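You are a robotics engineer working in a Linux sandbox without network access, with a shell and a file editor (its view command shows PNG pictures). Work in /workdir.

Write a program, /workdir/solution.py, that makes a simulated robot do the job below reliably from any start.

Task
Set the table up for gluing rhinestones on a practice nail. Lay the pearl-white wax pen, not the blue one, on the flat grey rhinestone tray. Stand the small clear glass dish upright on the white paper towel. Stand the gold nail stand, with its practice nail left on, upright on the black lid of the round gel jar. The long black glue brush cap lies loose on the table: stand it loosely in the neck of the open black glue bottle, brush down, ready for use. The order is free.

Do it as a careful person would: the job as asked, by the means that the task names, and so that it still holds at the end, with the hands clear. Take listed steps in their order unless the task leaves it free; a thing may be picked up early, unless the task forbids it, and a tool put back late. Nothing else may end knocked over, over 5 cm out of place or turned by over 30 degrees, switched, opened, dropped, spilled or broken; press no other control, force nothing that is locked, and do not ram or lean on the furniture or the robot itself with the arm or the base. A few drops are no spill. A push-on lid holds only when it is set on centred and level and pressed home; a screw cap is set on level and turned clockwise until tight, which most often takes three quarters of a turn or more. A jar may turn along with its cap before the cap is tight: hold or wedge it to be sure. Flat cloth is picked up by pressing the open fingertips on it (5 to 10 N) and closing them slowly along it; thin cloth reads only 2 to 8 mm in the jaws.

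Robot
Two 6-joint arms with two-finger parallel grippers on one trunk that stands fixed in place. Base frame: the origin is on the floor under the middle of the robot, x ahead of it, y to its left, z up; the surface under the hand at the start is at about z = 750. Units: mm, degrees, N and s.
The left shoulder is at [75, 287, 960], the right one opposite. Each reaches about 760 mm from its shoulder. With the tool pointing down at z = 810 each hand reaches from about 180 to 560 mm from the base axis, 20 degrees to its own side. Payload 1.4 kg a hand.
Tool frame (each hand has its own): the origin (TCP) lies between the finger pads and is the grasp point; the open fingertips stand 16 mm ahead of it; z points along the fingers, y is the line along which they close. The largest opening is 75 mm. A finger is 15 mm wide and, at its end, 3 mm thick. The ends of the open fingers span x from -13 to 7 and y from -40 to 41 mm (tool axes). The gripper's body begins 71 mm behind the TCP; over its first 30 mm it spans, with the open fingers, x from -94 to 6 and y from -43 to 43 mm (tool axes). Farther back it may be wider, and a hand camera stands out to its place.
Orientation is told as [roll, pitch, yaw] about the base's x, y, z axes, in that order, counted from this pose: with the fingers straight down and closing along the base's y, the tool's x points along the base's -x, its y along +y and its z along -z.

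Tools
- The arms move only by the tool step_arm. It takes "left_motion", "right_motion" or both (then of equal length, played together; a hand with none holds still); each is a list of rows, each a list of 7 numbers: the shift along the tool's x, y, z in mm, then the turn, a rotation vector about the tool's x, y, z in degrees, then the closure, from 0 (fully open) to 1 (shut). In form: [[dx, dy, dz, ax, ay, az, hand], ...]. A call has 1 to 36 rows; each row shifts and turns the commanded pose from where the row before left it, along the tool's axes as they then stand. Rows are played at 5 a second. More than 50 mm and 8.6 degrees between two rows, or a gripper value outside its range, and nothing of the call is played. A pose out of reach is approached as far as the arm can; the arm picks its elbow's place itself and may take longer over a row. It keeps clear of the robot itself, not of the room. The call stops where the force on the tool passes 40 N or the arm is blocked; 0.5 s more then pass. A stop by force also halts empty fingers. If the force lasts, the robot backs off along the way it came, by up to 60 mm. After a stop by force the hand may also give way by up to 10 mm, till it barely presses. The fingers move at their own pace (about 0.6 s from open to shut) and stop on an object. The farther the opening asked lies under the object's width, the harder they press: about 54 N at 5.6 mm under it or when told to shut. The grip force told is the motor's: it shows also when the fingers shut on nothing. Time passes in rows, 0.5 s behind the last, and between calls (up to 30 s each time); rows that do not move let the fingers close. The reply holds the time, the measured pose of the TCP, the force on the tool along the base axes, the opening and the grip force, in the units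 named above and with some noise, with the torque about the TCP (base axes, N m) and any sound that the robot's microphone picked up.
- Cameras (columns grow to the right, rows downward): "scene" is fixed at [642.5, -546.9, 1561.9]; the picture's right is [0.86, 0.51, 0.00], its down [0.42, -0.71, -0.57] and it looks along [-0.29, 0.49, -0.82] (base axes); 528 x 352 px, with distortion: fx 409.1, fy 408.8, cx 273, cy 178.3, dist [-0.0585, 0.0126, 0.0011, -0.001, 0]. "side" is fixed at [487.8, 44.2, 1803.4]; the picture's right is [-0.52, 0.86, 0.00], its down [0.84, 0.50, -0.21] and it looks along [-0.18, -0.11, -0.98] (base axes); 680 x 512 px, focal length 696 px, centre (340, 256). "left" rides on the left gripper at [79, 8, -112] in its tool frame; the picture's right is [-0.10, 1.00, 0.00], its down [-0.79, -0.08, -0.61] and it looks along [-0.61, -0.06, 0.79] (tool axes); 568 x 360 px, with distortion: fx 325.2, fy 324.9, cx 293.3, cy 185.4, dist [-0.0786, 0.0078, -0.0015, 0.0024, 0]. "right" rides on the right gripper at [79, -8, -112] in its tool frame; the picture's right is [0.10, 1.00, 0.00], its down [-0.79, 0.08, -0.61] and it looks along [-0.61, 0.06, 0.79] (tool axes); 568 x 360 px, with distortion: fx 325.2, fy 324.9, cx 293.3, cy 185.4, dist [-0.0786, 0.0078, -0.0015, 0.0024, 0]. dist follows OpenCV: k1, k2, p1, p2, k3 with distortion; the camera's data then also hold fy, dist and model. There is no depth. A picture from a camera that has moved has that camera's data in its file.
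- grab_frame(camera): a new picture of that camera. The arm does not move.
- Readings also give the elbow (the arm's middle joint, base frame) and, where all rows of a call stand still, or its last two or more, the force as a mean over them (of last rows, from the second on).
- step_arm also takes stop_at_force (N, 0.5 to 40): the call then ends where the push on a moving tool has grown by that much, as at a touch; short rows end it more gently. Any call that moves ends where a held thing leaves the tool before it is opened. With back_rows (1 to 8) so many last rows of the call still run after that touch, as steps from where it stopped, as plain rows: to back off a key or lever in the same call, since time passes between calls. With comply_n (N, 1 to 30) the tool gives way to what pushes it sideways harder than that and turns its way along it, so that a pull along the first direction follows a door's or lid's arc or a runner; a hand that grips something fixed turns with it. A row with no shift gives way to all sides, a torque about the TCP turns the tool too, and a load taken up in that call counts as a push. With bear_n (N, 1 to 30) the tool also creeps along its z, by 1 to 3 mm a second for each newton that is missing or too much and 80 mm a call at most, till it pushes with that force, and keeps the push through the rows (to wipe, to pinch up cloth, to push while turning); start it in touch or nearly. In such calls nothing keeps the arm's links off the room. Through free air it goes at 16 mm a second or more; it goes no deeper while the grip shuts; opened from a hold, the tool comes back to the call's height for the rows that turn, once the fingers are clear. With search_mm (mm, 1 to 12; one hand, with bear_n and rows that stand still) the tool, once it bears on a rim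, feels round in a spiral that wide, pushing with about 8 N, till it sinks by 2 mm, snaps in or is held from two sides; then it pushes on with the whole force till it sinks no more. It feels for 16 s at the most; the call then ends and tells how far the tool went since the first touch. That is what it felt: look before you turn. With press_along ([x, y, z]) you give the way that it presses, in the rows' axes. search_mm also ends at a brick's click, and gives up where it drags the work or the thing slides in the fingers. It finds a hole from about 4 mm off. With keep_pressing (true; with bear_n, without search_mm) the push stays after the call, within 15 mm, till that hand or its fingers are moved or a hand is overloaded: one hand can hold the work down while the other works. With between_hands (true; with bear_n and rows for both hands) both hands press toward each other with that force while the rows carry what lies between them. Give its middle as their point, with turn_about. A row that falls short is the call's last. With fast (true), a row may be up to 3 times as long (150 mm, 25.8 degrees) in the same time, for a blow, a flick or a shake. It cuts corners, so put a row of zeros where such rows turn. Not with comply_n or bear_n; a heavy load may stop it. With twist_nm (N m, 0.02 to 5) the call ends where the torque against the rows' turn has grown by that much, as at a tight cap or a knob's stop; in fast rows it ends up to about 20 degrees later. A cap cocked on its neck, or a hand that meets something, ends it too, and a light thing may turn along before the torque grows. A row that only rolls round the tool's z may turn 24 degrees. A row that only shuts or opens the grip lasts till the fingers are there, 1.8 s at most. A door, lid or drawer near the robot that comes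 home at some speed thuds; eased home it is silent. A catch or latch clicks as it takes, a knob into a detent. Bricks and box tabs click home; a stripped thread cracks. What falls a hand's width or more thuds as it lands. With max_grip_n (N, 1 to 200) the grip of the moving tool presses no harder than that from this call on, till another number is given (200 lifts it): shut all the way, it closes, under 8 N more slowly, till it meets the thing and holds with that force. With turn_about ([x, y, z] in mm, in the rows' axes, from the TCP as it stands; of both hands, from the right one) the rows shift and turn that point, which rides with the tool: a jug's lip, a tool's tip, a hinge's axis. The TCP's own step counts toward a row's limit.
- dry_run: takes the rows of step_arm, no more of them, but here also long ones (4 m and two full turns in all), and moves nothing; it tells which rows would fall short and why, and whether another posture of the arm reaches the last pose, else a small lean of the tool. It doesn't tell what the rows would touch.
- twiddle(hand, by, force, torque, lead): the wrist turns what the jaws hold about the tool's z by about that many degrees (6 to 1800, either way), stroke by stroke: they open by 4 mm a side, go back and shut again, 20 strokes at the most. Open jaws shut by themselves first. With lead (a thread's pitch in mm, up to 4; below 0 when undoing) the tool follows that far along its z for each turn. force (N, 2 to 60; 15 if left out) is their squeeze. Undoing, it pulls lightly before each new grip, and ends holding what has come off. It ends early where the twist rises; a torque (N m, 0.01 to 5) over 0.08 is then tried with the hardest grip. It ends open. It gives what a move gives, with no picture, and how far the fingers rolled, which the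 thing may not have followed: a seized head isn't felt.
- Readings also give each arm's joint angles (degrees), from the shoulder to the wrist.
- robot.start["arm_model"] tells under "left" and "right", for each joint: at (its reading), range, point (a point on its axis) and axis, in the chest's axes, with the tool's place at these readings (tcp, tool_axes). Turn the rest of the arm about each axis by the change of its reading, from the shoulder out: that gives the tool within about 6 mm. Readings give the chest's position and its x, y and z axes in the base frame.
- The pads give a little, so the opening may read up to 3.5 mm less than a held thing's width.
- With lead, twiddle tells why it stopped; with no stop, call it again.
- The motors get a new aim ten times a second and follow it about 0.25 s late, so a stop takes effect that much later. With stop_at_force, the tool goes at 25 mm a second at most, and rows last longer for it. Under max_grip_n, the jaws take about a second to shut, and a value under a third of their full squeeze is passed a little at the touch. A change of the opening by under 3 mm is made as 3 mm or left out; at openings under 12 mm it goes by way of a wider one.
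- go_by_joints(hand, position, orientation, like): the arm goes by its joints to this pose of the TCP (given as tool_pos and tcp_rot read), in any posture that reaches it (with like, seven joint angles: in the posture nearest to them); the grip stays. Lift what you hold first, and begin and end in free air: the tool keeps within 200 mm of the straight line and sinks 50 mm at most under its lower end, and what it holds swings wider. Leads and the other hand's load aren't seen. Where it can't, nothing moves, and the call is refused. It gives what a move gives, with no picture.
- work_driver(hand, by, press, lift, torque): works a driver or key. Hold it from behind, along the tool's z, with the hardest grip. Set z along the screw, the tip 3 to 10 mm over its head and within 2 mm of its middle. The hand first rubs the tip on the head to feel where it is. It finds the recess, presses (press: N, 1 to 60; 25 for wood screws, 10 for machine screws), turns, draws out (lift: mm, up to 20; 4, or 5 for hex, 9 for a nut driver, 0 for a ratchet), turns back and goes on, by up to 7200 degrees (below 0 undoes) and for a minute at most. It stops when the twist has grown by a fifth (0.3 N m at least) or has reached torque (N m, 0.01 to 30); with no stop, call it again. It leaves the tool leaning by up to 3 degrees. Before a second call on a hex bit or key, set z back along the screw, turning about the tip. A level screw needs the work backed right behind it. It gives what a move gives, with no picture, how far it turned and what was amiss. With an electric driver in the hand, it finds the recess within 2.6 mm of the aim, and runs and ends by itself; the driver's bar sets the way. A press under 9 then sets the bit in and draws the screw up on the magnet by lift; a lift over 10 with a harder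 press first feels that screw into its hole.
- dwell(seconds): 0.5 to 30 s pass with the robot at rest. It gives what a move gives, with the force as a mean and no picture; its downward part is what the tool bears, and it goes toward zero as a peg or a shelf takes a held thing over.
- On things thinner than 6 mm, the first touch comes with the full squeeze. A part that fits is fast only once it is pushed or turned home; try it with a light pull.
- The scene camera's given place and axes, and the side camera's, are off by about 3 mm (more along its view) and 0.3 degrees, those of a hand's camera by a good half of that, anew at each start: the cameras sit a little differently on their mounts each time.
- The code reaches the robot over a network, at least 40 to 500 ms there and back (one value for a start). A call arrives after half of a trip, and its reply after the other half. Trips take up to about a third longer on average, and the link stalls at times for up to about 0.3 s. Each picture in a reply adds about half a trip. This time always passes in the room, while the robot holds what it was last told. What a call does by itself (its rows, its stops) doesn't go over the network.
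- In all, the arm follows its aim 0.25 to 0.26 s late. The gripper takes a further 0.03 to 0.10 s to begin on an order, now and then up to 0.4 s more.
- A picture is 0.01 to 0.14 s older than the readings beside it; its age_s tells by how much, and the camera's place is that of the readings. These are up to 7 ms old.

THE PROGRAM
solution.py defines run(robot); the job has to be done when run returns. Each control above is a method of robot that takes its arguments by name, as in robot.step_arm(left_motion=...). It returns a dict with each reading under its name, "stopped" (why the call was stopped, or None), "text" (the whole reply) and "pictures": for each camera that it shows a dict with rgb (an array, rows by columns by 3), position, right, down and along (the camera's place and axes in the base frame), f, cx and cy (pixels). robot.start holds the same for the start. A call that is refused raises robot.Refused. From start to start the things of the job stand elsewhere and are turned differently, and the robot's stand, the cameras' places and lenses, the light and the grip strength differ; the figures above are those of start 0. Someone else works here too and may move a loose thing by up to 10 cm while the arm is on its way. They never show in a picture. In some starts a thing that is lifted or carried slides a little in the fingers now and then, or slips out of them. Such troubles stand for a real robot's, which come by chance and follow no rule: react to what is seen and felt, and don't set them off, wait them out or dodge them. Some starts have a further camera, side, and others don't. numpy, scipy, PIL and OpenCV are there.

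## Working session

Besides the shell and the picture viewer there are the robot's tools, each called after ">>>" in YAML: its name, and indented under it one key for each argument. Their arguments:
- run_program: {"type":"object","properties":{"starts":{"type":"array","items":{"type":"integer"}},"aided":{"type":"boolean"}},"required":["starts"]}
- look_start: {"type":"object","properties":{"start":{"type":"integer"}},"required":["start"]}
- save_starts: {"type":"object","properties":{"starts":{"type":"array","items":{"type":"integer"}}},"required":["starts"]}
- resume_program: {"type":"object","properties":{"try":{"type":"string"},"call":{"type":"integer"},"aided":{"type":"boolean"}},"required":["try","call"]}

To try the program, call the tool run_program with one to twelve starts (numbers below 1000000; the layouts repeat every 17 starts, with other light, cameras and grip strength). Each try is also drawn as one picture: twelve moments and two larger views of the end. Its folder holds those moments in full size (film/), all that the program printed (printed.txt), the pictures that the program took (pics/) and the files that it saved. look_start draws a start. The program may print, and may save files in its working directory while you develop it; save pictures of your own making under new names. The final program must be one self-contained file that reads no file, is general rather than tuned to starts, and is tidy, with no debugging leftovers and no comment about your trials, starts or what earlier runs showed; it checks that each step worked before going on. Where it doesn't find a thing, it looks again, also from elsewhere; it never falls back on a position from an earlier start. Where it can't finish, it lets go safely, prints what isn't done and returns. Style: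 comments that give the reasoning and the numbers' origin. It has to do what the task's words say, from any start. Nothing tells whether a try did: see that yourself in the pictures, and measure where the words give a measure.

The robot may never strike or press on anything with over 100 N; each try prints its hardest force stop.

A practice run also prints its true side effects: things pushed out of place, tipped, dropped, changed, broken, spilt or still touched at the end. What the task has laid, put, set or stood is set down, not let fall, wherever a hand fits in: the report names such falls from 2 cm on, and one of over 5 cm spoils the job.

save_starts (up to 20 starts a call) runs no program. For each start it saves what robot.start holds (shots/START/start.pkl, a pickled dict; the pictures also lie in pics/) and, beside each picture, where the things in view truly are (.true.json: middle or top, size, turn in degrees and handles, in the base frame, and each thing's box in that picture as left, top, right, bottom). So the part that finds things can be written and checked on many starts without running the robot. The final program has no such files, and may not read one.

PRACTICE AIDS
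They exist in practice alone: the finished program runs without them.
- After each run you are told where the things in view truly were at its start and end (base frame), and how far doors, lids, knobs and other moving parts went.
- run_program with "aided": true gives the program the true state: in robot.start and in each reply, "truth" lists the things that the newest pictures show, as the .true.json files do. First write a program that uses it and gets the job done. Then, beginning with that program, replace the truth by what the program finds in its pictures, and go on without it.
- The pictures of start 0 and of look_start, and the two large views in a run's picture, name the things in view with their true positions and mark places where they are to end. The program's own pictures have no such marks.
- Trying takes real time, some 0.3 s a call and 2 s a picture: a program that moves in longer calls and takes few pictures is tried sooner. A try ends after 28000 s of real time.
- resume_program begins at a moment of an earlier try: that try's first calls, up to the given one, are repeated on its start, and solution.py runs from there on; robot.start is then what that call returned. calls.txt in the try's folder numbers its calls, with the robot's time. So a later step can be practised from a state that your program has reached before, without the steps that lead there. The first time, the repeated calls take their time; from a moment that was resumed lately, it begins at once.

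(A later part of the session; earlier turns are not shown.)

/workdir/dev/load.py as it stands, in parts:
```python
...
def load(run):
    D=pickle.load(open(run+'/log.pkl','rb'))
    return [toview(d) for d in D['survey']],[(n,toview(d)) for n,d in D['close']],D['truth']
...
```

```bash
cd /workdir && cat src/c_arm.py
```

```text
# ---------------------------------------------------------------------------------------------
# Moving one arm. Goals are true poses; the commands are the readings that go with them.
# ---------------------------------------------------------------------------------------------

class Setback(Exception):
    """A step didn't go as planned; the message tells what was seen or felt."""


def camera_pose(picture):
    axes = np.transpose([picture["right"], picture["down"], picture["along"]])
    return pose(picture["position"], Rotation.from_matrix(axes).as_matrix())


class Arm:
    WIDEST = 75.0                                       # largest opening of the gripper
    TRUNK = skin([RAIL] + HOUSING, 7.0)
    FINGER = skin(FINGER, 4.0)
    SLACK = np.array([0.2, 0.6, 0.3, 0.2, 0.2, 0.2])    # how far each joint trails its command, measured
    GAIN = np.array([0.6, 0.6, 0.7, 0.3, 0.3, 0.3])     # share of a miss that one correction takes up

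    def __init__(self, robot, side):
        self.robot, self.side, self.outward = robot, side, 1 if side == "left" else -1
        self.chain = Chain(robot.start, side)
        self.q, self.opening, self.drift = self.chain.home, self.WIDEST, np.zeros(6)
        self.load = self.hold = None        # the thing in the hand, and its pose in the tool's frame
        self.other = None                   # the other arm, whose readings come with each reply
        self.take(robot.start)
        self.aim = self.q                   # the joint angles that are commanded
        self.mount = np.linalg.inv(self.chain.read(self.q)) @ camera_pose(robot.start["pictures"][side])

    def take(self, reply):
        rot = Rotation.from_euler("xyz", reply[self.side + "_tcp_rot"], degrees=True).as_matrix() @ DOWN
        near = np.array(reply[self.side + "_joint angles"])[JOINTS]
        self.q = self.chain.solve(pose(reply[self.side + "_tool_pos"], rot), near, self.chain.read, False)[0]
        self.width = reply[self.side + "_width"]

    def true(self, q):
        return nudged(self.chain.true(q), self.drift)

    @property
    def here(self):
        return self.true(self.q)

    def fingers(self, opening):
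        return np.concatenate([(self.FINGER + [0, opening / 2, 0]) * [1, side, 1] for side in (-1, 1)])

    @property
    def hand(self):
        return np.r_[self.TRUNK, self.fingers(self.width)]

    def view(self, picture=None):
        picture = picture or self.robot.grab_frame(camera=self.side)["pictures"][self.side]
        return View(picture, self.side, self.q, self.width, self.mount, self.here)

    def stance(self, m):
        """A pose as position, heading, tilt and roll, the heading within half a turn of the arm's."""
        heading, tilt, roll = angles_of(m[:3, :3])
        azimuth = bearing(m[:3, 3] - self.chain.points[0])
        return np.r_[m[:3, 3], azimuth + wrap(heading - azimuth), tilt, roll]

    def guess(self, goal):
        """Joint angles near enough to the goal for the solver to start from."""
        azimuth = bearing(goal[:3, 3] - self.chain.points[0])
        twist = wrap(angles_of(goal[:3, :3])[0] - azimuth)
        return np.array([self.outward * -azimuth, 20, 95, 50, 90, self.outward * twist])

    def reaches(self, goal, elbow=0):
        """The stops act on the true angles and the robot's own check on the read ones: try both."""
        solutions = (self.chain.solve(goal, self.guess(goal), forward) for forward in (self.chain.read, self.chain.true))
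        return all(miss < 0.5 and q[2] > elbow for q, miss in solutions)

    def way(self, start, goal, step):
        """Evenly spaced poses from start (left out) to goal, a step or a fifth of it in degrees apart."""
        a, b = self.stance(start), self.stance(goal)
        count = int(max(np.linalg.norm((b - a)[:3]) / step, np.abs(b - a)[3:].sum() / (step / 5))) + 1
        return [pose(s[:3], attitude(*s[3:])) for s in np.linspace(a, b, count + 1)[1:]]

    def play(self, aims, rest=2, **options):
        """Command these joint angles row by row, then rest for so many rows."""
        rows = []
        for aim in aims + [aims[-1] if aims else self.aim] * rest:
            step = np.linalg.inv(self.chain.read(self.aim)) @ self.chain.read(aim)
            rows.append([*map(float, np.r_[step[:3, 3], turn_of(step[:3, :3])]), 1 - self.opening / self.WIDEST])
            self.aim = aim
        for first in range(0, len(rows), 36):
            reply = self.robot.step_arm(**{self.side + "_motion": rows[first:first + 36]}, **options)
            self.take(reply)
            self.other.take(reply)
            if reply["stopped"] or "out of reach" in reply["text"]:
                self.aim = self.q
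                raise Setback(f"the {self.side} arm was stopped: {reply['stopped'] or 'out of reach'}")

    def move(self, *goals, step=30.0, rest=2):
        """Go through the goals in straight lines, or as near to them as the arm reaches.

        Each joint's command is given the lead that overcomes its friction, built up quickly where
        the joint turns round. The lead is capped, so a blocked hand presses with a few newtons only.
        """
        aims, q, lead = [], self.q, np.clip(self.aim - self.q, -self.SLACK - 0.9, self.SLACK + 0.9)
        for goal in goals:
            end = self.chain.read(self.chain.solve(goal, self.guess(goal), self.true)[0])
            for m in self.way(self.chain.read(q), end, step):
                change = self.chain.solve(m, q, self.chain.read)[0] - q
                lead = lead + change * np.clip((self.SLACK - np.sign(change) * lead) / (abs(change) + 1e-9), -0.2, 2)
                q = q + change
                aims.append(q + lead)
        self.play(aims, rest)

    def shift(self, delta, point=(0, 0, 0)):
        """Nudge the hand; it turns about that point of the tool."""
        pivot = pose(point, np.eye(3))
        self.move(nudged(self.here @ pivot, np.array(delta, float)) @ np.linalg.inv(pivot), step=2.6)

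    def miss(self, goal, point=(0, 0, 0)):
        pivot = pose(point, np.eye(3))
        return gap(goal @ pivot, self.here @ pivot)

    def steer(self, goal, tolerance=1.0, point=(0, 0, 0)):
        """Correct until a point of the tool rests where it would at goal. Tells whether it does.

        Each start of a motion scatters by some 0.4 mm, so the corrections are damped and repeated.
        """
        for _ in range(14):
            miss = self.miss(goal, point)
            if np.linalg.norm(miss[:2]) < tolerance and abs(miss[2]) < 1.5:
                return True
            self.shift(miss * self.GAIN, point)
        return False

    def land(self, goal, point=(0, 0, 0), depth=6.0):
        """Sink toward goal until the hand or its load rests on something; tell how far above goal.

        The force reading is too rough for a touch, but the joints give 2 mm for each newton: the
        hand rests where three steps of 2.5 mm have hardly moved it.
        """
        heights = [np.inf] * 3 + [-self.miss(goal, point)[2]]
        while heights[-4] - heights[-1] > 1.5 and heights[-1] > -depth:
            step = self.miss(goal, point) * self.GAIN
            step[2] = -2.5
            self.shift(step, point)
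            heights.append(-self.miss(goal, point)[2])
            note("   land", heights[-1], self.miss(goal, point))
        return heights[-1]

    def grip(self, opening, **options):
        """Work the jaws. That shakes the joints loose, so first drop the lead, or the hand would jump."""
        self.play([self.q], 1)
        self.opening = opening
        self.play([], 3, **options)


# ---------------------------------------------------------------------------------------------
# Keeping clear of what stands on the table.
# ---------------------------------------------------------------------------------------------

def near_edge(views):
    """The x of the table's edge toward the robot: from there on, a third of each row is wood."""
    wood = sum(view.flatten(view.wood().astype(np.float32), 4.0) > 0.9 for view in views)
    return AREA[0, 0] + 4.0 * np.argmax((wood > 2).mean(1) > 0.3)


def clutter(views, things, edge):
    """Points that fill whatever else stands on the table: the space that no view sees wood through."""
    pitch, masks = 4.0, []
    for view in views:
        known = view.clear
        for thing in things:
            outline = stencil(thing.pieces, lambda p: view.project(apply(thing.pose, p)), known.shape, "all")
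            known = known & (cv2.dilate(outline, np.ones((9, 9))) == 0)
        masks.append(np.where(known, view.wood() & (likeness(view, "wood") > 0.5), np.nan).astype(np.float32))
    levels, standing, top = np.arange(2, 90, 6), True, 0
    for height in levels:
        flat = np.array([view.flatten(mask, pitch, TABLE + height, np.nan) for view, mask in zip(views, masks)])
        wood, seen = (flat > 0.9).sum(0), np.isfinite(flat).sum(0)
        solid = (wood <= seen / 8) & (seen > 1)
        solid[:int((edge + 16 - AREA[0, 0]) / pitch)] = False
        standing &= solid       # higher up, what stands on nothing is only space that no view saw
        top = np.where(standing | (solid & (height < 30)), height, top)
    _, blots, sizes, _ = cv2.connectedComponentsWithStats(np.uint8(top > 0))
    top[sizes[blots, cv2.CC_STAT_AREA] < 4] = 0         # specks of deep shadow
    # The polish bottles' copper caps pass for wood, so all that is 32 mm high may be as tall as they are.
    top[cv2.dilate(np.uint8(top >= 32), np.ones((2, 2))) > 0] = levels[-1]
    cells = np.argwhere(top[..., None] >= levels)
    return np.c_[AREA[0] + pitch * cells[:, :2], TABLE + levels[cells[:, 2]]]


class Room:
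    """Tells how far a hand stays from the obstacles."""

    AMPLE = 30.0    # more room than this makes no difference
    # The front of the robot's own stand as dry_run reveals it, and 15 mm for the readings' error.
    STAND = skin([box((120, 180), (-248, 248), (TABLE, 861))], 8.0)

    def __init__(self, points):
        points = np.r_[points, self.STAND]
        self.tree, self.top = cKDTree(points), points[:, 2].max()

    def distance(self, points):
        points = points[points[:, 2] < self.top + self.AMPLE]
        return self.tree.query(points, distance_upper_bound=self.AMPLE)[0].min(initial=self.AMPLE)

    def clearance(self, tool, tips):
        """The room round the hand; tips are the points of its fingers and its load, which may touch the table."""
        trunk = apply(tool, Arm.TRUNK)
        return min(self.distance(np.r_[trunk, apply(tool, tips)]), trunk[:, 2].min() - TABLE)
```

```bash
cd /workdir && sed -n 1,330p src/d_job.py
```

```text
# ---------------------------------------------------------------------------------------------
# The job.
# ---------------------------------------------------------------------------------------------

# Viewpoints for the left hand (x, y, z, heading, tilt, roll); the right hand's are their mirror
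# images. They overlap widely and differ in every angle, which is what shows the arm's errors.
PARKED = (250, 330, 950, 10, 0, 0)
SURVEY = [PARKED, (235, 130, 940, 0, 0, 0), (340, 70, 920, -25, 3, 8), (440, 120, 915, -5, 14, 0),
          (420, 200, 900, -85, 5, -10), (370, 330, 930, -35, 0, 0), (450, 300, 920, 20, 10, -8),
          (370, 220, 920, 65, 0, 5), (330, 420, 920, 45, 5, 0)]

# For each thing that is carried: its width, the opening to come at it with, and the height of the
# fingertips over its underside. Only the dish is tall enough to be held without touching the table.
GRIPS = {"pen": (10, 30, 0, 0), "dish": (42, 66, 10, 0), "stand": (32, 52, 0, 0), "cap": (18, 36, 0, 18)}
SQUEEZE = 20.0      # N: ample for things of a few grams, and it makes the jaws close slowly
TIP = np.array([[-3, 0, 16.5], [6, 0, 16.5]])


def pinch(point, heading, tilt):
    """The tool pose with the middle of the finger pads over point and the fingertips level with it."""
    rot = attitude(heading, tilt)
    return pose(point - np.r_[(rot @ [1.5, 0, 14])[:2], (TIP @ rot[2]).min()], rot)


BRUSH = np.array([-47.5, 0, 0])
COLLAR = np.array([-7.2, 0, 0])
NECK, SEAT = 56.2, 11.5


SLANTED = np.linalg.inv(pinch(np.array([6, 0, -8.5]), 0, -30))


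def upright(hold, heading, tip):
    """The tool pose that holds the cap upright with the tip of its brush there."""
    rot = attitude(heading, 60)
    across = np.cross(rot @ hold[:3, 0], UP)
    rot = turn(unit(across) * np.degrees(np.arctan2(np.linalg.norm(across), rot[2] @ hold[:3, 0]))) @ rot
    return pose(tip - rot @ apply(hold, BRUSH), rot)


def crowding(clearance):
    """The cost of coming this near to something: none with ample room, and steep under 10 mm."""
    return 40 / (clearance + 0.5) - 40 / (Room.AMPLE + 0.5)


class Job:
    def __init__(self, robot):
        self.robot = robot
        self.arms = [Arm(robot, side) for side in ("left", "right")]
        self.arms[1].other, self.arms[0].other = self.arms
        self.table = TableMap({arm.side: arm.chain for arm in self.arms})
        self.things = {thing.name: thing for thing in make_things()}
        self.clutter = self.edge = None

    # ----- looking -----

    @staticmethod
    def viewpoint(arm, stance):
        x, y, z, heading, tilt, roll = np.multiply(stance, [1, arm.outward, 1, arm.outward, 1, arm.outward])
        return pose([x, y, z], attitude(heading, tilt, roll))

    def survey(self):
        """Calibrate both arms against the table's grain and picture all of the work area."""
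        for arm in self.arms:
            # A short first step keeps the two pictures alike however far the wrist is off.
            self.table.add(arm.view(self.robot.start["pictures"][arm.side]))
            arm.move(nudged(arm.here, np.array([-20, 45 * arm.outward, -35, 0, 0, 0])), rest=4)
            self.table.add(arm.view())
            arm.move(self.viewpoint(arm, PARKED), step=40)
        for arm in self.arms:
            for stance in SURVEY:
                arm.move(self.viewpoint(arm, stance), step=40, rest=4)
                self.table.add(arm.view())
            arm.move(self.viewpoint(arm, PARKED), step=40)
        self.table.finish()
        self.take_stock(self.table.views)

    def take_stock(self, views):
        for thing in self.things.values():
            thing.pose, quality = thing.search(views)[0]
            note(thing.name, thing.place, quality)
        self.edge = near_edge(views)
        self.clutter = clutter(views, self.things.values(), self.edge)

    def look(self, arm):
        """A new picture, located on the table; the arm's true pose follows from it."""
        arm.play([], 2)
        view = arm.view()
        view.located = self.table.locate(view)
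        if view.located:
            arm.drift = gap(view.tool, arm.chain.true(view.q))
        view.pose = arm.here @ arm.mount
        snap(view)
        return view

    def confirm(self, view, thing):
        """Refine a thing's pose in a close picture, and make sure that it is still there."""
        found, quality = thing.fit([view], thing.pose)
        note("confirm", thing.name, view.located, gap(found, thing.pose), quality)
        if quality < 0.15 or np.linalg.norm(found[:3, 3] - thing.place) > 8:
            raise Setback(f"the {thing.name} is no longer where it was")
        thing.pose = found

    # ----- moving -----

    def room(self, *left_out, extra=np.zeros((0, 3))):
        things = [thing for thing in self.things.values() if thing not in left_out]
        return Room(np.concatenate([self.clutter, extra] + [apply(thing.pose, thing.skin) for thing in things]))

    def go(self, arm, goal):
        """Go to goal over what lies between. A load stays as low as it can, so that a slip is harmless."""
        room, tips = self.room(arm.load, arm.other.load, extra=apply(arm.other.here, arm.other.hand)), arm.fingers(arm.width)
        if arm.load:
            tips = np.r_[tips, apply(arm.hold, arm.load.skin)]
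        margin, step = (10, 10) if arm.load else (22, 25)
        way = [arm.here] + arm.way(arm.here, goal, 15)
        # At either end the hand may be nearer than the margin to something that it stands beside.
        ends = [room.clearance(m, tips) - 1 for m in (way[0], way[-1])]
        heights = []
        for m in way:
            near = [np.linalg.norm(gap(m, end) * [1, 1, 0, 3, 3, 3]) for end in (way[0], way[-1])]
            needed = min(margin, *(max(end, 2) + 0.3 * distance for end, distance in zip(ends, near)))
            m = raised(m, max(0, TABLE + 12 - apply(m, tips)[:, 2].min()))
            while room.clearance(m, tips) < needed:
                m = raised(m, 6)
            heights.append(m[2, 3])
        heights = np.maximum.reduce([np.r_[heights[1:], 0], heights, np.r_[0, heights[:-1]]])
        heights = np.minimum(np.maximum.accumulate(heights), np.maximum.accumulate(heights[::-1])[::-1])
        way = [raised(m, height - m[2, 3]) for m, height in zip(way, heights)]
        arm.move(way[0], step=step, rest=1)
        arm.move(*way[1:], step=step, rest=1)
        arm.move(goal, step=step)

    def park(self, arm):
        self.go(arm, self.viewpoint(arm, PARKED))
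        arm.grip(Arm.WIDEST)

    # ----- picking up and setting down -----

    @staticmethod
    def ranked(arm, room, tips, options, ceiling, back=75):
        """Of (cost, tool pose, ...) options, those in reach, cheapest first, twist and crowding counted in."""
        queue = []
        for index, (cost, tool, *_) in enumerate(options):
            twist = abs(wrap(angles_of(tool[:3, :3])[0] - bearing(tool[:3, 3] - arm.chain.points[0])))
            if twist < 112:
                heapq.heappush(queue, (cost + (twist / 90) ** 2, False, index))
        while queue and queue[0][0] < ceiling:      # the slow checks are made only when an option is next
            cost, weighed, index = heapq.heappop(queue)
            tool = options[index][1]
            if not weighed:
                clearance = min(room.clearance(m, tips) for m in (tool, backed(tool, min(back, 30))))
                heapq.heappush(queue, (cost + crowding(clearance), True, index))
            # With the elbow nearly straight, the joints' friction makes fine motions erratic.
            elif arm.reaches(tool, elbow=55) and arm.reaches(raised(tool, 45)) and arm.reaches(backed(tool, back)):
                yield cost, *options[index][1:]

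    def plan(self, thing, goals, support):
        """The arm, the grasp and the best of the (cost, pose) goals for carrying a thing level."""
        _, opening, lift, along = GRIPS[thing.name]
        start = apply(thing.pose, [along, 0, lift - thing.rest])
        headings = bearing(thing.pose[:3, 0]) + np.arange(0, 360, 180 if thing.period else 15)
        rooms, plans = (self.room(thing), self.room(thing, support)), []
        for arm in self.arms:
            for tilt in (0, 8, 16, 24, 32):
                fingers = arm.fingers(opening)
                grasps = [(tilt / 12, pinch(start, heading, tilt)) for heading in headings]
                for cost, grasp in islice(self.ranked(arm, rooms[0], fingers, grasps, 15), 1):
                    places = [(cost + extra, goal @ np.linalg.inv(thing.pose) @ grasp, goal) for extra, goal in goals]
                    plans += [(total, arm, grasp, goal)
                              for total, _, goal in islice(self.ranked(arm, rooms[1], fingers, places, 50), 1)]
        if not plans:
            raise Setback(f"no hand can take the {thing.name} to its place")
        cost, *plan = min(plans, key=lambda plan: plan[0])
        note("plan", thing.name, cost, plan[0].side, angles_of(plan[1][:3, :3]), angles_of(plan[2][:3, :3]))
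        return plan

    def pick(self, arm, thing, grasp):
        """Come down on a thing, looking at it twice on the way, and grip it."""
        width, opening, lift, _ = GRIPS[thing.name]
        grasp = np.linalg.inv(thing.pose) @ grasp
        arm.grip(opening)
        self.go(arm, backed(thing.pose @ grasp, 75))
        self.confirm(self.look(arm), thing)
        arm.move(backed(thing.pose @ grasp, 28), step=10)
        self.confirm(self.look(arm), thing)
        arm.move(raised(thing.pose @ grasp, 9), step=6)
        height = arm.land(thing.pose @ grasp, depth=1 if lift else 6)
        note("landed", height, gap(arm.here, thing.pose @ grasp))
        if height > 4.5:
            raise Setback(f"the fingers came down on something beside the {thing.name}")
        arm.grip(opening)
        self.confirm(self.look(arm), thing)
        arm.grip(0, max_grip_n=SQUEEZE)
        arm.play([], 4)
        note("width", arm.width)
        if not width - 5 < arm.width < width + 3:
            raise Setback(f"the jaws read {arm.width:.0f} mm on the {thing.name}")
        arm.load, arm.hold = thing, np.linalg.inv(arm.here) @ thing.pose
        arm.hold[1, 3] = 0      # the jaws have centred it

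    def set_down(self, arm, goal):
        """Lower the load until it rests at goal, and let go of it."""
        thing = arm.load
        height = arm.land(goal @ np.linalg.inv(arm.hold), arm.hold[:3, 3])
        note("set down", height, gap(arm.here @ arm.hold, goal))
        arm.grip(arm.width + 4)
        thing.pose = pose(np.r_[(arm.here @ arm.hold)[:2, 3], goal[2, 3]], goal[:3, :3])
        arm.load = None
        arm.grip(GRIPS[thing.name][1])
        note("opened", gap(arm.here @ arm.hold, goal))
        self.look(arm)
        arm.move(backed(arm.here, 75), step=8)
        self.look(arm)

    def carry(self, thing, goals, support=None):
        """Take a thing to the best of some (cost, pose) goals, on a support or on the table."""
        arm, grasp, goal = self.plan(thing, goals, support)
        self.pick(arm, thing, grasp)
        self.go(arm, raised(goal @ np.linalg.inv(arm.hold), 18))
        view = self.look(arm)
        if support:
            before = support.place
            self.confirm(view.without(arm.here @ arm.hold, [thing.points], 4), support)
            goal = pose(goal[:3, 3] + support.place - before, goal[:3, :3])
        self.set_down(arm, goal)
        return arm

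    def transfer(self, name, onto, height):
        """Put a thing on the middle of its support; a long one is best laid along the support."""
        thing, support = self.things[name], self.things[onto]
        goals = [((wrap(yaw, 180) / 20) ** 2 if thing.period else 0,
                  support.pose @ pose((height + thing.rest) * UP, turn([0, 0, yaw]))) for yaw in range(0, 360, 15)]
        self.park(self.carry(thing, goals, support))

    # ----- the brush cap -----

    def seat(self, arm, hold):
        """The cost and the heading of the best way for the arm to stand the cap in the bottle."""
        cap, bottle = self.things["cap"], self.things["bottle"]
        seats = [(0, upright(hold, heading, bottle.place + SEAT * UP), heading) for heading in range(-120, 121, 15)]
        for cost, _, heading in self.ranked(arm, self.room(cap, bottle), arm.fingers(GRIPS["cap"][1]), seats, 12, 45):
            return cost, heading
        return np.inf, None

    def slanted(self, lyings):
        """The best few (cost, arm, pose) of the (cost, pose) ways for the cap to lie, for a slanted grasp."""
        cap, found = self.things["cap"], []
        for arm in self.arms:
            tips = np.r_[arm.fingers(GRIPS["cap"][1]), apply(SLANTED, cap.skin)]
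            base = self.seat(arm, SLANTED)[0]
            grasps = [(base + cost, m @ np.linalg.inv(SLANTED), m) for cost, m in lyings]
            found += [(cost, arm, m) for cost, _, m in islice(self.ranked(arm, self.room(cap), tips, grasps, 20), 6)]
        return sorted(found, key=lambda option: option[0])

    def lyings(self):
        """Ways for the cap to lie on free spots of the table; the less it is moved, the cheaper."""
        cap, room = self.things["cap"], self.room(self.things["cap"])
        spots = [spot for spot in box(np.arange(self.edge + 55, 520, 25), range(-250, 251, 25), [cap.place[2]])
                 if room.distance(spot[None]) > 25]

        def handy(spot, yaw):       # the wrist's limit, fitted to the kinematics: the farther out, the more across
            offsets = [(spot - arm.chain.points[0])[:2] for arm in self.arms]
            return any(np.linalg.norm(d) < min(270 + wrap(yaw - bearing(d)) ** 2 / 42, 470) for d in offsets)

        return [(np.linalg.norm(spot - cap.place) / 100 + abs(wrap(yaw - bearing(cap.pose[:3, 0]))) / 120,
                 cap.resting(*spot[:2], yaw)) for spot in spots for yaw in range(-140, 141, 10) if handy(spot, yaw)]

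    def lookout(self, arm, hands, heading):
        """A pose near that heading from which the arm's camera sees the bottle's neck past the other hand."""
        cap, bottle = self.things["cap"], self.things["bottle"]
        neck = bottle.place + NECK * UP
        sight, options = self.room(cap, bottle, extra=hands[-1]), []
        for turned in range(-45, 46, 15):
            for tilt in (20, 30, 40):
                for distance in (230, 250, 275, 300):
                    rot = attitude(heading + turned, tilt)
                    eye = neck - distance * rot @ unit(np.array([-0.48, 0, 0.88]))
                    if sight.distance(np.linspace(neck, eye, 40)) > 6:
                        options.append((distance / 60 + (turned / 25) ** 2, pose(eye - rot @ arm.mount[:3, 3], rot)))
        room = self.room(cap, extra=np.concatenate(hands))
        for cost, tool in self.ranked(arm, room, arm.fingers(Arm.WIDEST), options, 14, 0):
            note("lookout", heading, cost, angles_of(tool[:3, :3]), np.linalg.norm((tool @ arm.mount)[:3, 3] - neck), room.clearance(tool, arm.fingers(75)))
            return tool
        raise Setback("the other hand can't get a view of the bottle's neck")

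    def check_hold(self, arm):
        """Find where the cap now sits between the fingers, in the hand's own picture, and return that."""
        cap, bottle = self.things["cap"], self.things["bottle"]
        view, at, side = arm.view(), arm.here @ arm.hold, arm.here[:3, 1]
        freedom = np.c_[[0.7 * side, 1.5 * np.cross(side, UP), 5 * UP], np.zeros((3, 3))]
        nudge, quality = cap.align([(view.without(bottle.pose, bottle.shape), at)], freedom)
        note("hold", nudge, quality)
        if quality < 0.15:
            raise Setback("the cap doesn't show between the fingers as it should")
        arm.hold = np.linalg.inv(arm.here) @ nudged(at, nudge)
        snap(view)
        return view

    def gauge(self, arm):
        """Measure the held cap against the bottle, from the front by one hand and from the side by the other."""
        cap, bottle = self.things["cap"], self.things["bottle"]
        views = [arm.other.view().without(arm.here, finger_pieces(arm.width) + [RAIL], 2), self.check_hold(arm)]
        snap(views[0])
        at, sightings = arm.here @ arm.hold, []
        for view in views:
            # A camera's own error shifts the bottle and the cap alike, so the bottle tells what it is.
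            shift, quality = bottle.align([(view.without(at, cap.shape[:4], 2), bottle.pose)],
                                          np.c_[2.5 * view.pose[:3, :2].T, np.zeros((2, 3))])
            note("  bottle", shift[:3], quality)
            if quality < 0.1:
                raise Setback("the bottle doesn't show where it stood")
            sightings.append((view.without(nudged(bottle.pose, shift), bottle.shape, 2), nudged(at, shift)))
        side = arm.here[:3, 1]
        freedom = np.r_[2.5 * np.eye(6)[:3], [np.r_[0, 0, 0, 2 * side], np.r_[0, 0, 0, 0.5 * np.cross(side, UP)]]]
        nudge, quality = cap.align(sightings, freedom)
        if quality < 0.2:
            raise Setback("the cap doesn't show over the bottle")
        arm.drift[:3] += nudge[:3]
        arm.hold = np.linalg.inv(arm.here) @ nudged(at, nudge)
        note("gauge", nudge, quality, "tip", apply(arm.here @ arm.hold, BRUSH) - bottle.place, "axis", 57.3 * (arm.here @ arm.hold)[:2, 0])

    def pass_rim(self, arm, heading, point):
        """Bring a point on the cap's axis down past the rim of the neck. Tells whether that worked.

        The fit leaves about 1 mm, and each small motion scatters by half of that. So the cap hovers
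        and is measured after every motion, and it goes down only from where it happens to be right.
        """
```

```bash
cd /workdir && sed -n '331,$p' src/d_job.py; cat dev/harness.py dev/e6.py dev/e4.py
```

```text
        tip = self.things["bottle"].place + (NECK + BRUSH[0] - point[0]) * UP
        for _ in range(70):
            self.gauge(arm)
            pivot = apply(arm.hold, point)
            miss = arm.miss(upright(arm.hold, heading, tip), pivot)
            note("   rim", miss)
            if miss[2] > 2.2:
                return True
            step = miss * Arm.GAIN
            step[2] = -2.5 if np.linalg.norm(miss[:2]) < 0.7 and miss[2] > -4 else 0.7 * (miss[2] + 2.5)
            arm.shift(step, pivot)
        return False

    def insert(self, arm, heading):
        """Feed the brush through the neck and bring the cap's collar down over it."""
        if not self.pass_rim(arm, heading, BRUSH):
            raise Setback("the brush doesn't go into the neck")
        for depth in (18, 35):
            arm.land(upright(arm.hold, heading, self.things["bottle"].place + (NECK - depth) * UP), apply(arm.hold, COLLAR), 0)
            self.gauge(arm)
        for again in range(3):
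            note("seated", self.pass_rim(arm, heading, COLLAR))
            if again < 2:
                arm.shift([0, 0, 8, 0, 0, 0])

    def stand_cap(self):
        cap, bottle = self.things["cap"], self.things["bottle"]
        if not self.slanted([(0, cap.pose)]):
            arm = self.carry(cap, [(cost, lying) for cost, _, lying in self.slanted(self.lyings())])
            self.confirm(self.look(arm), cap)
            self.park(arm)
        options = self.slanted([(0, cap.pose)])
        if not options:
            raise Setback("the cap doesn't lie so that a hand can stand it up")
        arm = options[0][1]
        heading = self.seat(arm, SLANTED)[1]
        note("holder", arm.side, heading)
        hands = [apply(upright(SLANTED, heading, bottle.place + height * UP), arm.hand) for height in (SEAT, 35, NECK + 8)]
        lookout = self.lookout(arm.other, hands, heading + 110 * arm.outward)
        self.pick(arm, cap, cap.pose @ np.linalg.inv(SLANTED))
        self.go(arm, upright(arm.hold, heading, bottle.place + (NECK + 16) * UP - 45 * level(heading)))
        self.check_hold(arm)
        self.go(arm.other, lookout)
        self.confirm(self.look(arm.other), bottle)
        arm.move(upright(arm.hold, heading, bottle.place + (NECK + 14) * UP), step=8)
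        arm.move(upright(arm.hold, heading, bottle.place + (NECK + 7) * UP), step=4)
        self.insert(arm, heading)
        arm.grip(arm.width + 4)
        cap.pose, arm.load = arm.here @ arm.hold, None
        self.look(arm.other)
        arm.grip(50)
        arm.move(backed(arm.here, 45), step=6)
        self.look(arm.other)
        self.look(arm)
        self.park(arm)
        self.park(arm.other)


# ===== development harness =====
import pickle, time, traceback
np.set_printoptions(precision=1, suppress=True, linewidth=190, sign=' ', floatmode='fixed')
LOG = []; SNAPS = []; NOTES = []
def note(*a):
    NOTES.append(f"[{len(LOG)}|{len(SNAPS)}] " + ' '.join(f"{x:.2f}" if isinstance(x, float) else str(x) for x in a))
def snap(view, **more):
    job = KEEP.get('job')
    SNAPS.append(dict({k: (v.copy() if k == 'clear' else v) for k, v in vars(view).items() if k != 'cache'}, call=len(LOG), truth=dict(KEEP['robot'].truth),
                      poses={n: t.pose for n, t in job.things.items()}, arms={a.side: (a.here, a.width, a.load and a.load.name, None if a.hold is None else a.hold.copy()) for a in job.arms}, **more))
KEEP = {}
class Proxy:
    def __init__(s, robot): s._r = robot; s.start = robot.start; s.Refused = robot.Refused; s.truth = {}; s.note(robot.start)
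    def note(s, r):
        for t in r.get('truth') or []: s.truth[t['name']] = t
    def __getattr__(s, name):
        def call(**kw):
            r = getattr(s._r, name)(**kw); LOG.append((name, kw, {k: v for k, v in r.items() if k != 'pictures'})); s.note(r)
            if r.get('stopped'): note('STOPPED', r['stopped'])
            return r
        return call
_Job = Job
class Job(_Job):
    def __init__(s, robot): KEEP['job'] = s; _Job.__init__(s, robot)
_run = globals().get('run')
def run(robot):
    robot = KEEP['robot'] = Proxy(robot); t = time.time(); keep = {}
    try: experiment(robot, keep)
    except Exception: traceback.print_exc(file=__import__('sys').stdout)
    finally:
        print('real', round(time.time() - t), 'cpu', round(time.process_time()), 'calls', len(LOG))
        open('notes.txt', 'w').write('\n'.join(NOTES) + '\n')
        job = KEEP['job']
        survey = [{k: v for k, v in vars(w).items() if k != 'cache'} for w in job.table.views]
        pickle.dump(dict(start=robot.start, log=LOG, truth=robot.truth, snaps=SNAPS, survey=survey, clutter=job.clutter,
                         errors={a.side: a.chain.error for a in job.arms}, **keep), open('log.pkl', 'wb'))
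def experiment(robot, keep):
    job = Job(robot); job.survey(); job.stand_cap()
def experiment(robot, keep):
    job = Job(robot); job.survey()
    for a in (("pen", "tray", 8), ("dish", "towel", 1.5), ("stand", "jar", 45)):
        job.transfer(*a)
    for arm in job.arms:
        for st in SURVEY[2:6]:
            arm.move(job.viewpoint(arm, st), step=40); job.look(arm)
        arm.move(job.viewpoint(arm, PARKED), step=40)
```

```bash
cd /workdir && for f in dev/t_g2.py dev/fr4.py dev/off.py dev/load.py dev/t_plan.py dev/rim.sh dev/v9.py dev/snaps.py; do echo "#### $f"; cat $f; done; ls runs; nproc; free -g
```

```text
#### dev/t_g2.py
exec(open('/workdir/dev/t_g.py').read().split("if __name__")[0])
NECK=56.2
def gauge(views,at,B,side,mode):
    sightings=[]; out=[]
    for view in views:
        ray=unit(B[:3,3]+NECK*UP-view.eye); across=unit(np.cross(ray,UP))
        if mode==0: freedom=np.c_[2.5*view.pose[:3,:2].T,np.zeros((2,3))]
        else: freedom=np.r_[np.c_[[2.5*across,2*np.cross(across,ray),3*ray],np.zeros((3,3))],[np.r_[0,0,0,2*np.cross(UP,across)]]]
        sh,q=bottle.align([(view.without(at,cap.shape[:4],2),B)],freedom)
        seen=nudged(B,sh); d=apply(seen,NECK*UP)-apply(B,NECK*UP); d-=ray*(ray@d)*mode
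        sightings.append((view.without(seen,bottle.shape,2),nudged(at,np.r_[d,0,0,0]))); out.append((seen,q,sh@np.r_[ray,0,0,0],np.linalg.norm(sh[3:])))
    freedom=np.r_[2.5*np.eye(6)[:3],[np.r_[0,0,0,2*side],np.r_[0,0,0,0.5*np.cross(side,UP)]]]
    n,q=cap.align(sightings,freedom)
    return B[:3,3]+NECK*UP-apply(nudged(at,n),[-7.2,0,0]),q,out
if __name__=='__main__':
    run=sys.argv[1]; D=pickle.load(open(f'runs/{run}/log.pkl','rb')); ims=[]
    for i in range(int(sys.argv[2]),int(sys.argv[3]),2):
        d=D['snaps'][i]; B=d['poses']['bottle']; V=[toview(D['snaps'][i+1]),toview(d)]
        side=[s for s,a in d['arms'].items() if a[2]][0]; here,w,_,hold=d['arms'][side]; at=here@hold
        m0=gauge(V,at,B,here[:3,1],0)[0]; m,q,out=gauge(V,at,B,here[:3,1],1)
        print(i,m0,m,f'{q:.2f}',' | '.join(f'q{o[1]:.2f} along {o[2]:.1f} tilt {o[3]:.1f}' for o in out))
#### dev/fr4.py
exec(open('/workdir/dev/load.py').read())
data=pickle.load(open('/tmp/fr3.pkl','rb'))
def ev(F,g,glong,show=False):
    E=[];EJ=[]
    for seq in data:
        c=np.zeros(6)
        for small,dq,res,J,last,res0,dc,q in seq:
            s=np.sign(dq if small else last); mv=np.abs(dq if small else last)>0.12
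            e=(res-s*F-c)*mv
            if small and mv[1] and abs((J@dq)[2])>1.2: E.append(J@e); EJ.append(np.where(mv,e,np.nan))
            c=c+(g if small else glong)*e
    E=np.array(E); return np.sqrt((E[:,:2]**2).sum(1).mean()),np.sqrt((E[:,2]**2).mean()),np.sqrt(np.nanmean(np.array(EJ)**2,0)),len(E)
F=np.array([0.2,0.6,0.3,0.2,0.2,0.2])
for g,gl in ((0,0),(0.3,0),(0.5,0),(0.3,0.3),(0.5,0.5),(0.8,0.5),(1,1)): print(g,gl,*ev(F,g,gl))
for g in (0,0.5):
    r=minimize(lambda x:ev(x,g,g)[0]+0.3*ev(x,g,g)[1],F,method='Powell',options=dict(maxiter=3)); print(g,r.x,ev(r.x,g,g))
#### dev/off.py
# offline job from a stored survey
exec(open('/workdir/dev/load.py').read())
for f in sorted(glob.glob('src/d_*.py')): exec(compile(open(f).read(),f,'exec'))
POS=pickle.load(open('dev/poses.pkl','rb'))
def note(*a): print('   ',*[f"{x:.2f}" if isinstance(x,float) else x for x in a])
def snap(*a,**k): pass
class Fake:
    def __init__(s,start): s.start=start
def offline(run):
    D=pickle.load(open(run+'/log.pkl','rb')); job=Job(Fake(D['start']))
    for a in job.arms: a.chain.error=D['errors'][a.side]
    for n,t in job.things.items(): t.pose=POS[run][n][0]
    f=run+'/clutter.npy'
    V=[toview(d) for d in D['survey']]; job.edge=near_edge(V)
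    if not os.path.exists(f): np.save(f,clutter(V,job.things.values(),job.edge))
    job.clutter=np.load(f)
    return job
#### dev/load.py
import sys,pickle,glob,time,os
os.chdir('/workdir')
for f in sorted(glob.glob('src/[a-c]_*.py')): exec(compile(open(f).read(),f,'exec'))
sys.path.insert(0,'dev')
from mont import mont
np.set_printoptions(precision=2,suppress=True,linewidth=190,sign=' ',floatmode='fixed')
def toview(d):
    v=View.__new__(View); v.__dict__.update(d); v.cache={}; return v
def load(run):
    D=pickle.load(open(run+'/log.pkl','rb'))
    return [toview(d) for d in D['survey']],[(n,toview(d)) for n,d in D['close']],D['truth']
RUNS=sorted(glob.glob('runs/00[78]_start*'),key=lambda r:int(r.split('start')[1]))
def bgr(x): return np.ascontiguousarray(np.clip(x,0,255).astype('u1')[...,::-1])
NAMES=dict(pen='pearl wax pen',tray='rhinestone tray',dish='dappen dish',towel='paper towel',stand='gold nail stand',jar='gel jar lid',cap='glue brush cap',bottle='nail glue bottle')
def overlay(v,t,at,size=130,zoom=2.5):
    c=v.project(at[:3,3]+[0,0,t.points[:,2].mean()]); lo=c-size/2
    im=cv2.warpAffine(v.rgb,np.array([[zoom,0,-lo[0]*zoom],[0,zoom,-lo[1]*zoom]]),(int(size*zoom),)*2,flags=cv2.INTER_CUBIC)[...,::-1].copy()
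    for col in t.colours:
        m=stencil(t.pieces,lambda p:(v.project(apply(at,p))-lo)*zoom,im.shape[:2],col)
        cv2.drawContours(im,cv2.findContours(m,cv2.RETR_LIST,cv2.CHAIN_APPROX_NONE)[0],-1,(0,255,0),1)
    return im
#### dev/t_plan.py
exec(open('/workdir/dev/off.py').read())
from multiprocessing import Pool
import io,contextlib
def one(run):
  with contextlib.redirect_stdout(io.StringIO()) as f:
    job=offline(run); print(run[-2:],'edge',job.edge); t0=time.time(); T=job.things
    for n,s,h in (("pen", "tray", 8), ("dish", "towel", 1.5), ("stand", "jar", 45)):
        goals=[((wrap(yaw, 180) / 20) ** 2 if T[n].period else 0, T[s].pose @ pose((h + T[n].rest) * UP, turn([0, 0, yaw]))) for yaw in range(0, 360, 15)]
        try: T[n].pose=job.plan(T[n],goals,T[s])[2]
        except Setback as e: print(e)
    try:
        o=job.slanted([(0,T['cap'].pose)])
        if not o:
            T['cap'].pose=job.plan(T['cap'],[(c,m) for c,_,m in job.slanted(job.lyings())],None)[2]
            o=job.slanted([(0,T['cap'].pose)])
        c,arm,_=o[0]; cost,heading=job.seat(arm,SLANTED); m=upright(SLANTED,heading,T['bottle'].place+SEAT*UP)
        note('holder',arm.side,c,cost,heading,T['cap'].place[:2],T['bottle'].place[:2],'elbow',arm.chain.solve(m,arm.guess(m))[0][2])
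        hands=[apply(upright(SLANTED,heading,T['bottle'].place+h*UP),np.r_[Arm.TRUNK,arm.fingers(18)]) for h in (SEAT,35,NECK+8)]
        job.lookout(arm.other,hands,heading+110*arm.outward)
    except Setback as e: print(e)
  return f.getvalue()
with Pool(8) as p:
    for t in p.imap(one,RUNS): print(t.replace('[ ','[').replace('.00','').replace('\n   ',' |').replace('plan ','').replace('  ',' '),end='')
#### dev/rim.sh
for r in "$@"; do echo "== $r"; grep -h "rim\|seated" runs/$r/notes.txt | sed -E 's/\[([0-9]+)\|([0-9]+)\] +rim \[ *([-0-9.]+) +([-0-9.]+) +([-0-9.]+).*/(\3,\4,\5)/; s/\[([0-9]+)\|([0-9]+)\] seated (.*)/<<\2 \3>>\n/' | tr '\n' ' ' | sed 's/>> />>\n/g'; echo; done
#### dev/v9.py
exec(open('/workdir/dev/load.py').read())
TH={t.name:t for t in make_things()}
ims=[]
run=sys.argv[1]
D=pickle.load(open(f'runs/{run}/log.pkl','rb'))
for i in map(int,sys.argv[2:]):
    d=D['snaps'][i]; v=toview(d); neck=d['poses']['bottle'][:3,3]+[0,0,52]
    sc=v.lens[0,0]/np.linalg.norm(neck-v.eye); zoom=8/sc; lo=v.project(neck)-np.array([125,200])/zoom
    im=cv2.warpAffine(v.rgb,np.array([[zoom,0,-lo[0]*zoom],[0,zoom,-lo[1]*zoom]]),(250,400),flags=cv2.INTER_CUBIC)[...,::-1].copy()
    im=np.ascontiguousarray((255*(im/255.)**0.7).astype('u1')[::-1,::-1])
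    cv2.putText(im,f"{run[-3:]} {i}",(4,14),0,0.5,(0,255,255)); ims.append(im)
mont(ims,6,'v/a.png')
#### dev/snaps.py
# usage: snaps.py run cols scale i j k ... : pictures with model overlays
exec(open('/workdir/dev/load.py').read())
TH={t.name:t for t in make_things()}
def draw(d,models=True):
    v=toview(d); im=bgr(v.rgb)
    if models:
        P=dict(d['poses'])
        for side,(here,w,load,hold) in d['arms'].items():
            if load: P[load]=here@hold
        for n,t in TH.items():
            if P[n] is None or ((P[n][:3,3]-v.eye)@v.pose[:3,2])<20: continue
            for col in t.colours:
                m=stencil(t.pieces,lambda p:v.project(apply(P[n],p)),im.shape[:2],col)
                cv2.drawContours(im,cv2.findContours(m,cv2.RETR_LIST,cv2.CHAIN_APPROX_NONE)[0],-1,(0,255,0),1)
    return im
if __name__=='__main__':
    ims=[]
    for run in sys.argv[1].split(','):
        D=pickle.load(open(f'runs/{run}/log.pkl','rb'))
        for i in sys.argv[4:]:
            if int(i)<len(D['snaps']):
                im=draw(D['snaps'][int(i)],not os.environ.get('RAW')); cv2.putText(im,f"{run[-3:]} {i}",(4,14),0,0.5,(0,255,255)); ims.append(im)
    mont(ims,int(sys.argv[2]),'v/a.png',float(sys.argv[3]))
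002_start0
003_start6
004_start1
004_start11
004_start6
005_start6
006_start0
006_start11
007_start18
007_start19
007_start20
007_start21
007_start22
007_start23
007_start24
007_start25
007_start26
008_start17
008_start27
008_start28
008_start29
008_start30
008_start31
008_start32
008_start33
009_start18
009_start19
010_start17
010_start18
010_start22
010_start28
011_start17
011_start18
011_start22
011_start28
012_start19
012_start20
012_start21
012_start32
013_start19
013_start20
014_start19
014_start21
014_start22
014_start28
015_start22
2
               total        used        free      shared  buff/cache   available
Mem:               3           0           2           0           1           3
Swap:              0           0           0
```

View /workdir/start0/pics/000_scene.png

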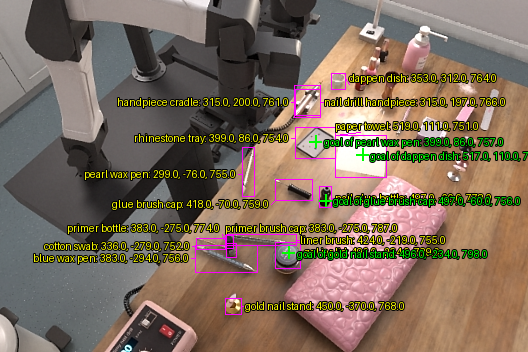

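```bash
cd /workdir && cp -r src /tmp/src_ctx5 && cat > dev/sl.py <<'E'
import pickle,sys,numpy as np
np.set_printoptions(precision=1,suppress=True,linewidth=190)
D=pickle.load(open(f'runs/{sys.argv[1]}/log.pkl','rb')); name=sys.argv[2]
for i,(n,kw,r) in enumerate(D['log']):
    if int(sys.argv[3])<=i<int(sys.argv[4]):
        side='left' if 'left_motion' in kw or kw.get('camera')=='left' else 'right'
        t=[t for t in r.get('truth') or [] if t['name']==name]
        print(i,n[:4],len(kw.get(side+'_motion',[])),r.get('clock'),np.array(r[side+'_tool_pos']),r[side+'_width'],r[side+'_grasp_force'],r['stopped'],[{k:v for k,v in x.items() if k not in('name','box','size')} for x in t])
E
grep -n "stand\|width\|set down" runs/010_start22/notes.txt | cut -c1-150; tail -12 runs/010_start22/printed.txt | cut -c1-300
```

```text
5:[44|0] stand [ 497.2 -270.3  750.0] 0.75
14:[62|3] width 8.90
16:[73|4] set down -0.87 [ 1.1  0.3 -0.8 -0.1 -0.4  0.1]
21:[103|9] width 39.90
23:[116|10] set down -1.07 [ 2.3 -0.5 -1.4 -0.2 -0.5 -0.0]
24:[127|12] plan stand 2.14 right [  0.0  16.0   0.0] [-15.0  16.0   0.0]
25:[133|13] confirm stand True [-0.1 -0.7  0.0  0.0  0.0  0.0] 0.85
26:[136|14] confirm stand True [-0.2 -0.0  0.0  0.0  0.0  0.0] 0.89
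28:[142|15] confirm stand True [-0.3  0.2  0.0  0.0  0.0  0.0] 0.86
29:[144|15] width 30.70
31:[166|16] set down 6.24 [ 3.5  2.4  6.7  0.7 -1.3  0.1]
real 512 cpu 84 calls 203
```

```bash
cd /workdir && python dev/sl.py 010_start22 "gold nail stand" 142 178 | cut -c1-220; RAW=1 python dev/snaps.py 010_start22 2 0.8 14 15 16 17
```

```text
142 step 3 306.3 [ 500.3 -269.   767.1] 30.7 16.3 None [{'centre': [500.0, -272.0, 768.0], 'yaw': 90.0, 'tilt': 0, 'foot_top_z': [750.0, 786.0]}]
143 step 4 307.7 [ 500.3 -268.9  767.1] 30.7 16.4 None [{'centre': [500.0, -272.0, 768.0], 'yaw': 90.0, 'tilt': 0, 'foot_top_z': [750.0, 786.0]}]
144 step 3 309.6 [ 494.7 -270.5  769.4] 30.7 16.0 None [{'centre': [494.0, -272.0, 770.0], 'yaw': 90.0, 'tilt': 1, 'foot_top_z': [751.0, 788.0]}]
145 step 24 315.1 [ 546.8 -134.6  831.9] 28.1 15.8 None [{'centre': [547.0, -139.0, 820.0], 'yaw': 75.0, 'tilt': 2, 'foot_top_z': [802.0, 839.0]}]
146 step 3 316.4 [ 546.9 -134.5  831.9] 28.1 16.2 None [{'centre': [547.0, -139.0, 820.0], 'yaw': 75.0, 'tilt': 2, 'foot_top_z': [802.0, 839.0]}]
147 step 2 317.4 [ 546.9 -134.5  831.9] 28.1 16.3 None [{'centre': [547.0, -139.0, 820.0], 'yaw': 75.0, 'tilt': 2, 'foot_top_z': [802.0, 839.0]}]Traceback (most recent call last):
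  File "/workdir/dev/sl.py", line 8, in <module>
    print(i,n[:4],len(kw.get(side+'_motion',[])),r.get('clock'),np.array(r[side+'_tool_pos']),r[side+'_width'],r[side+'_grasp_force'],r['stopped'],[{k:v for k,v in x.items() if k not in('name','box','size')} for x in t])
                                                                         ~^^^^^^^^^^^^^^^^^^
KeyError: 'right_tool_pos'
```

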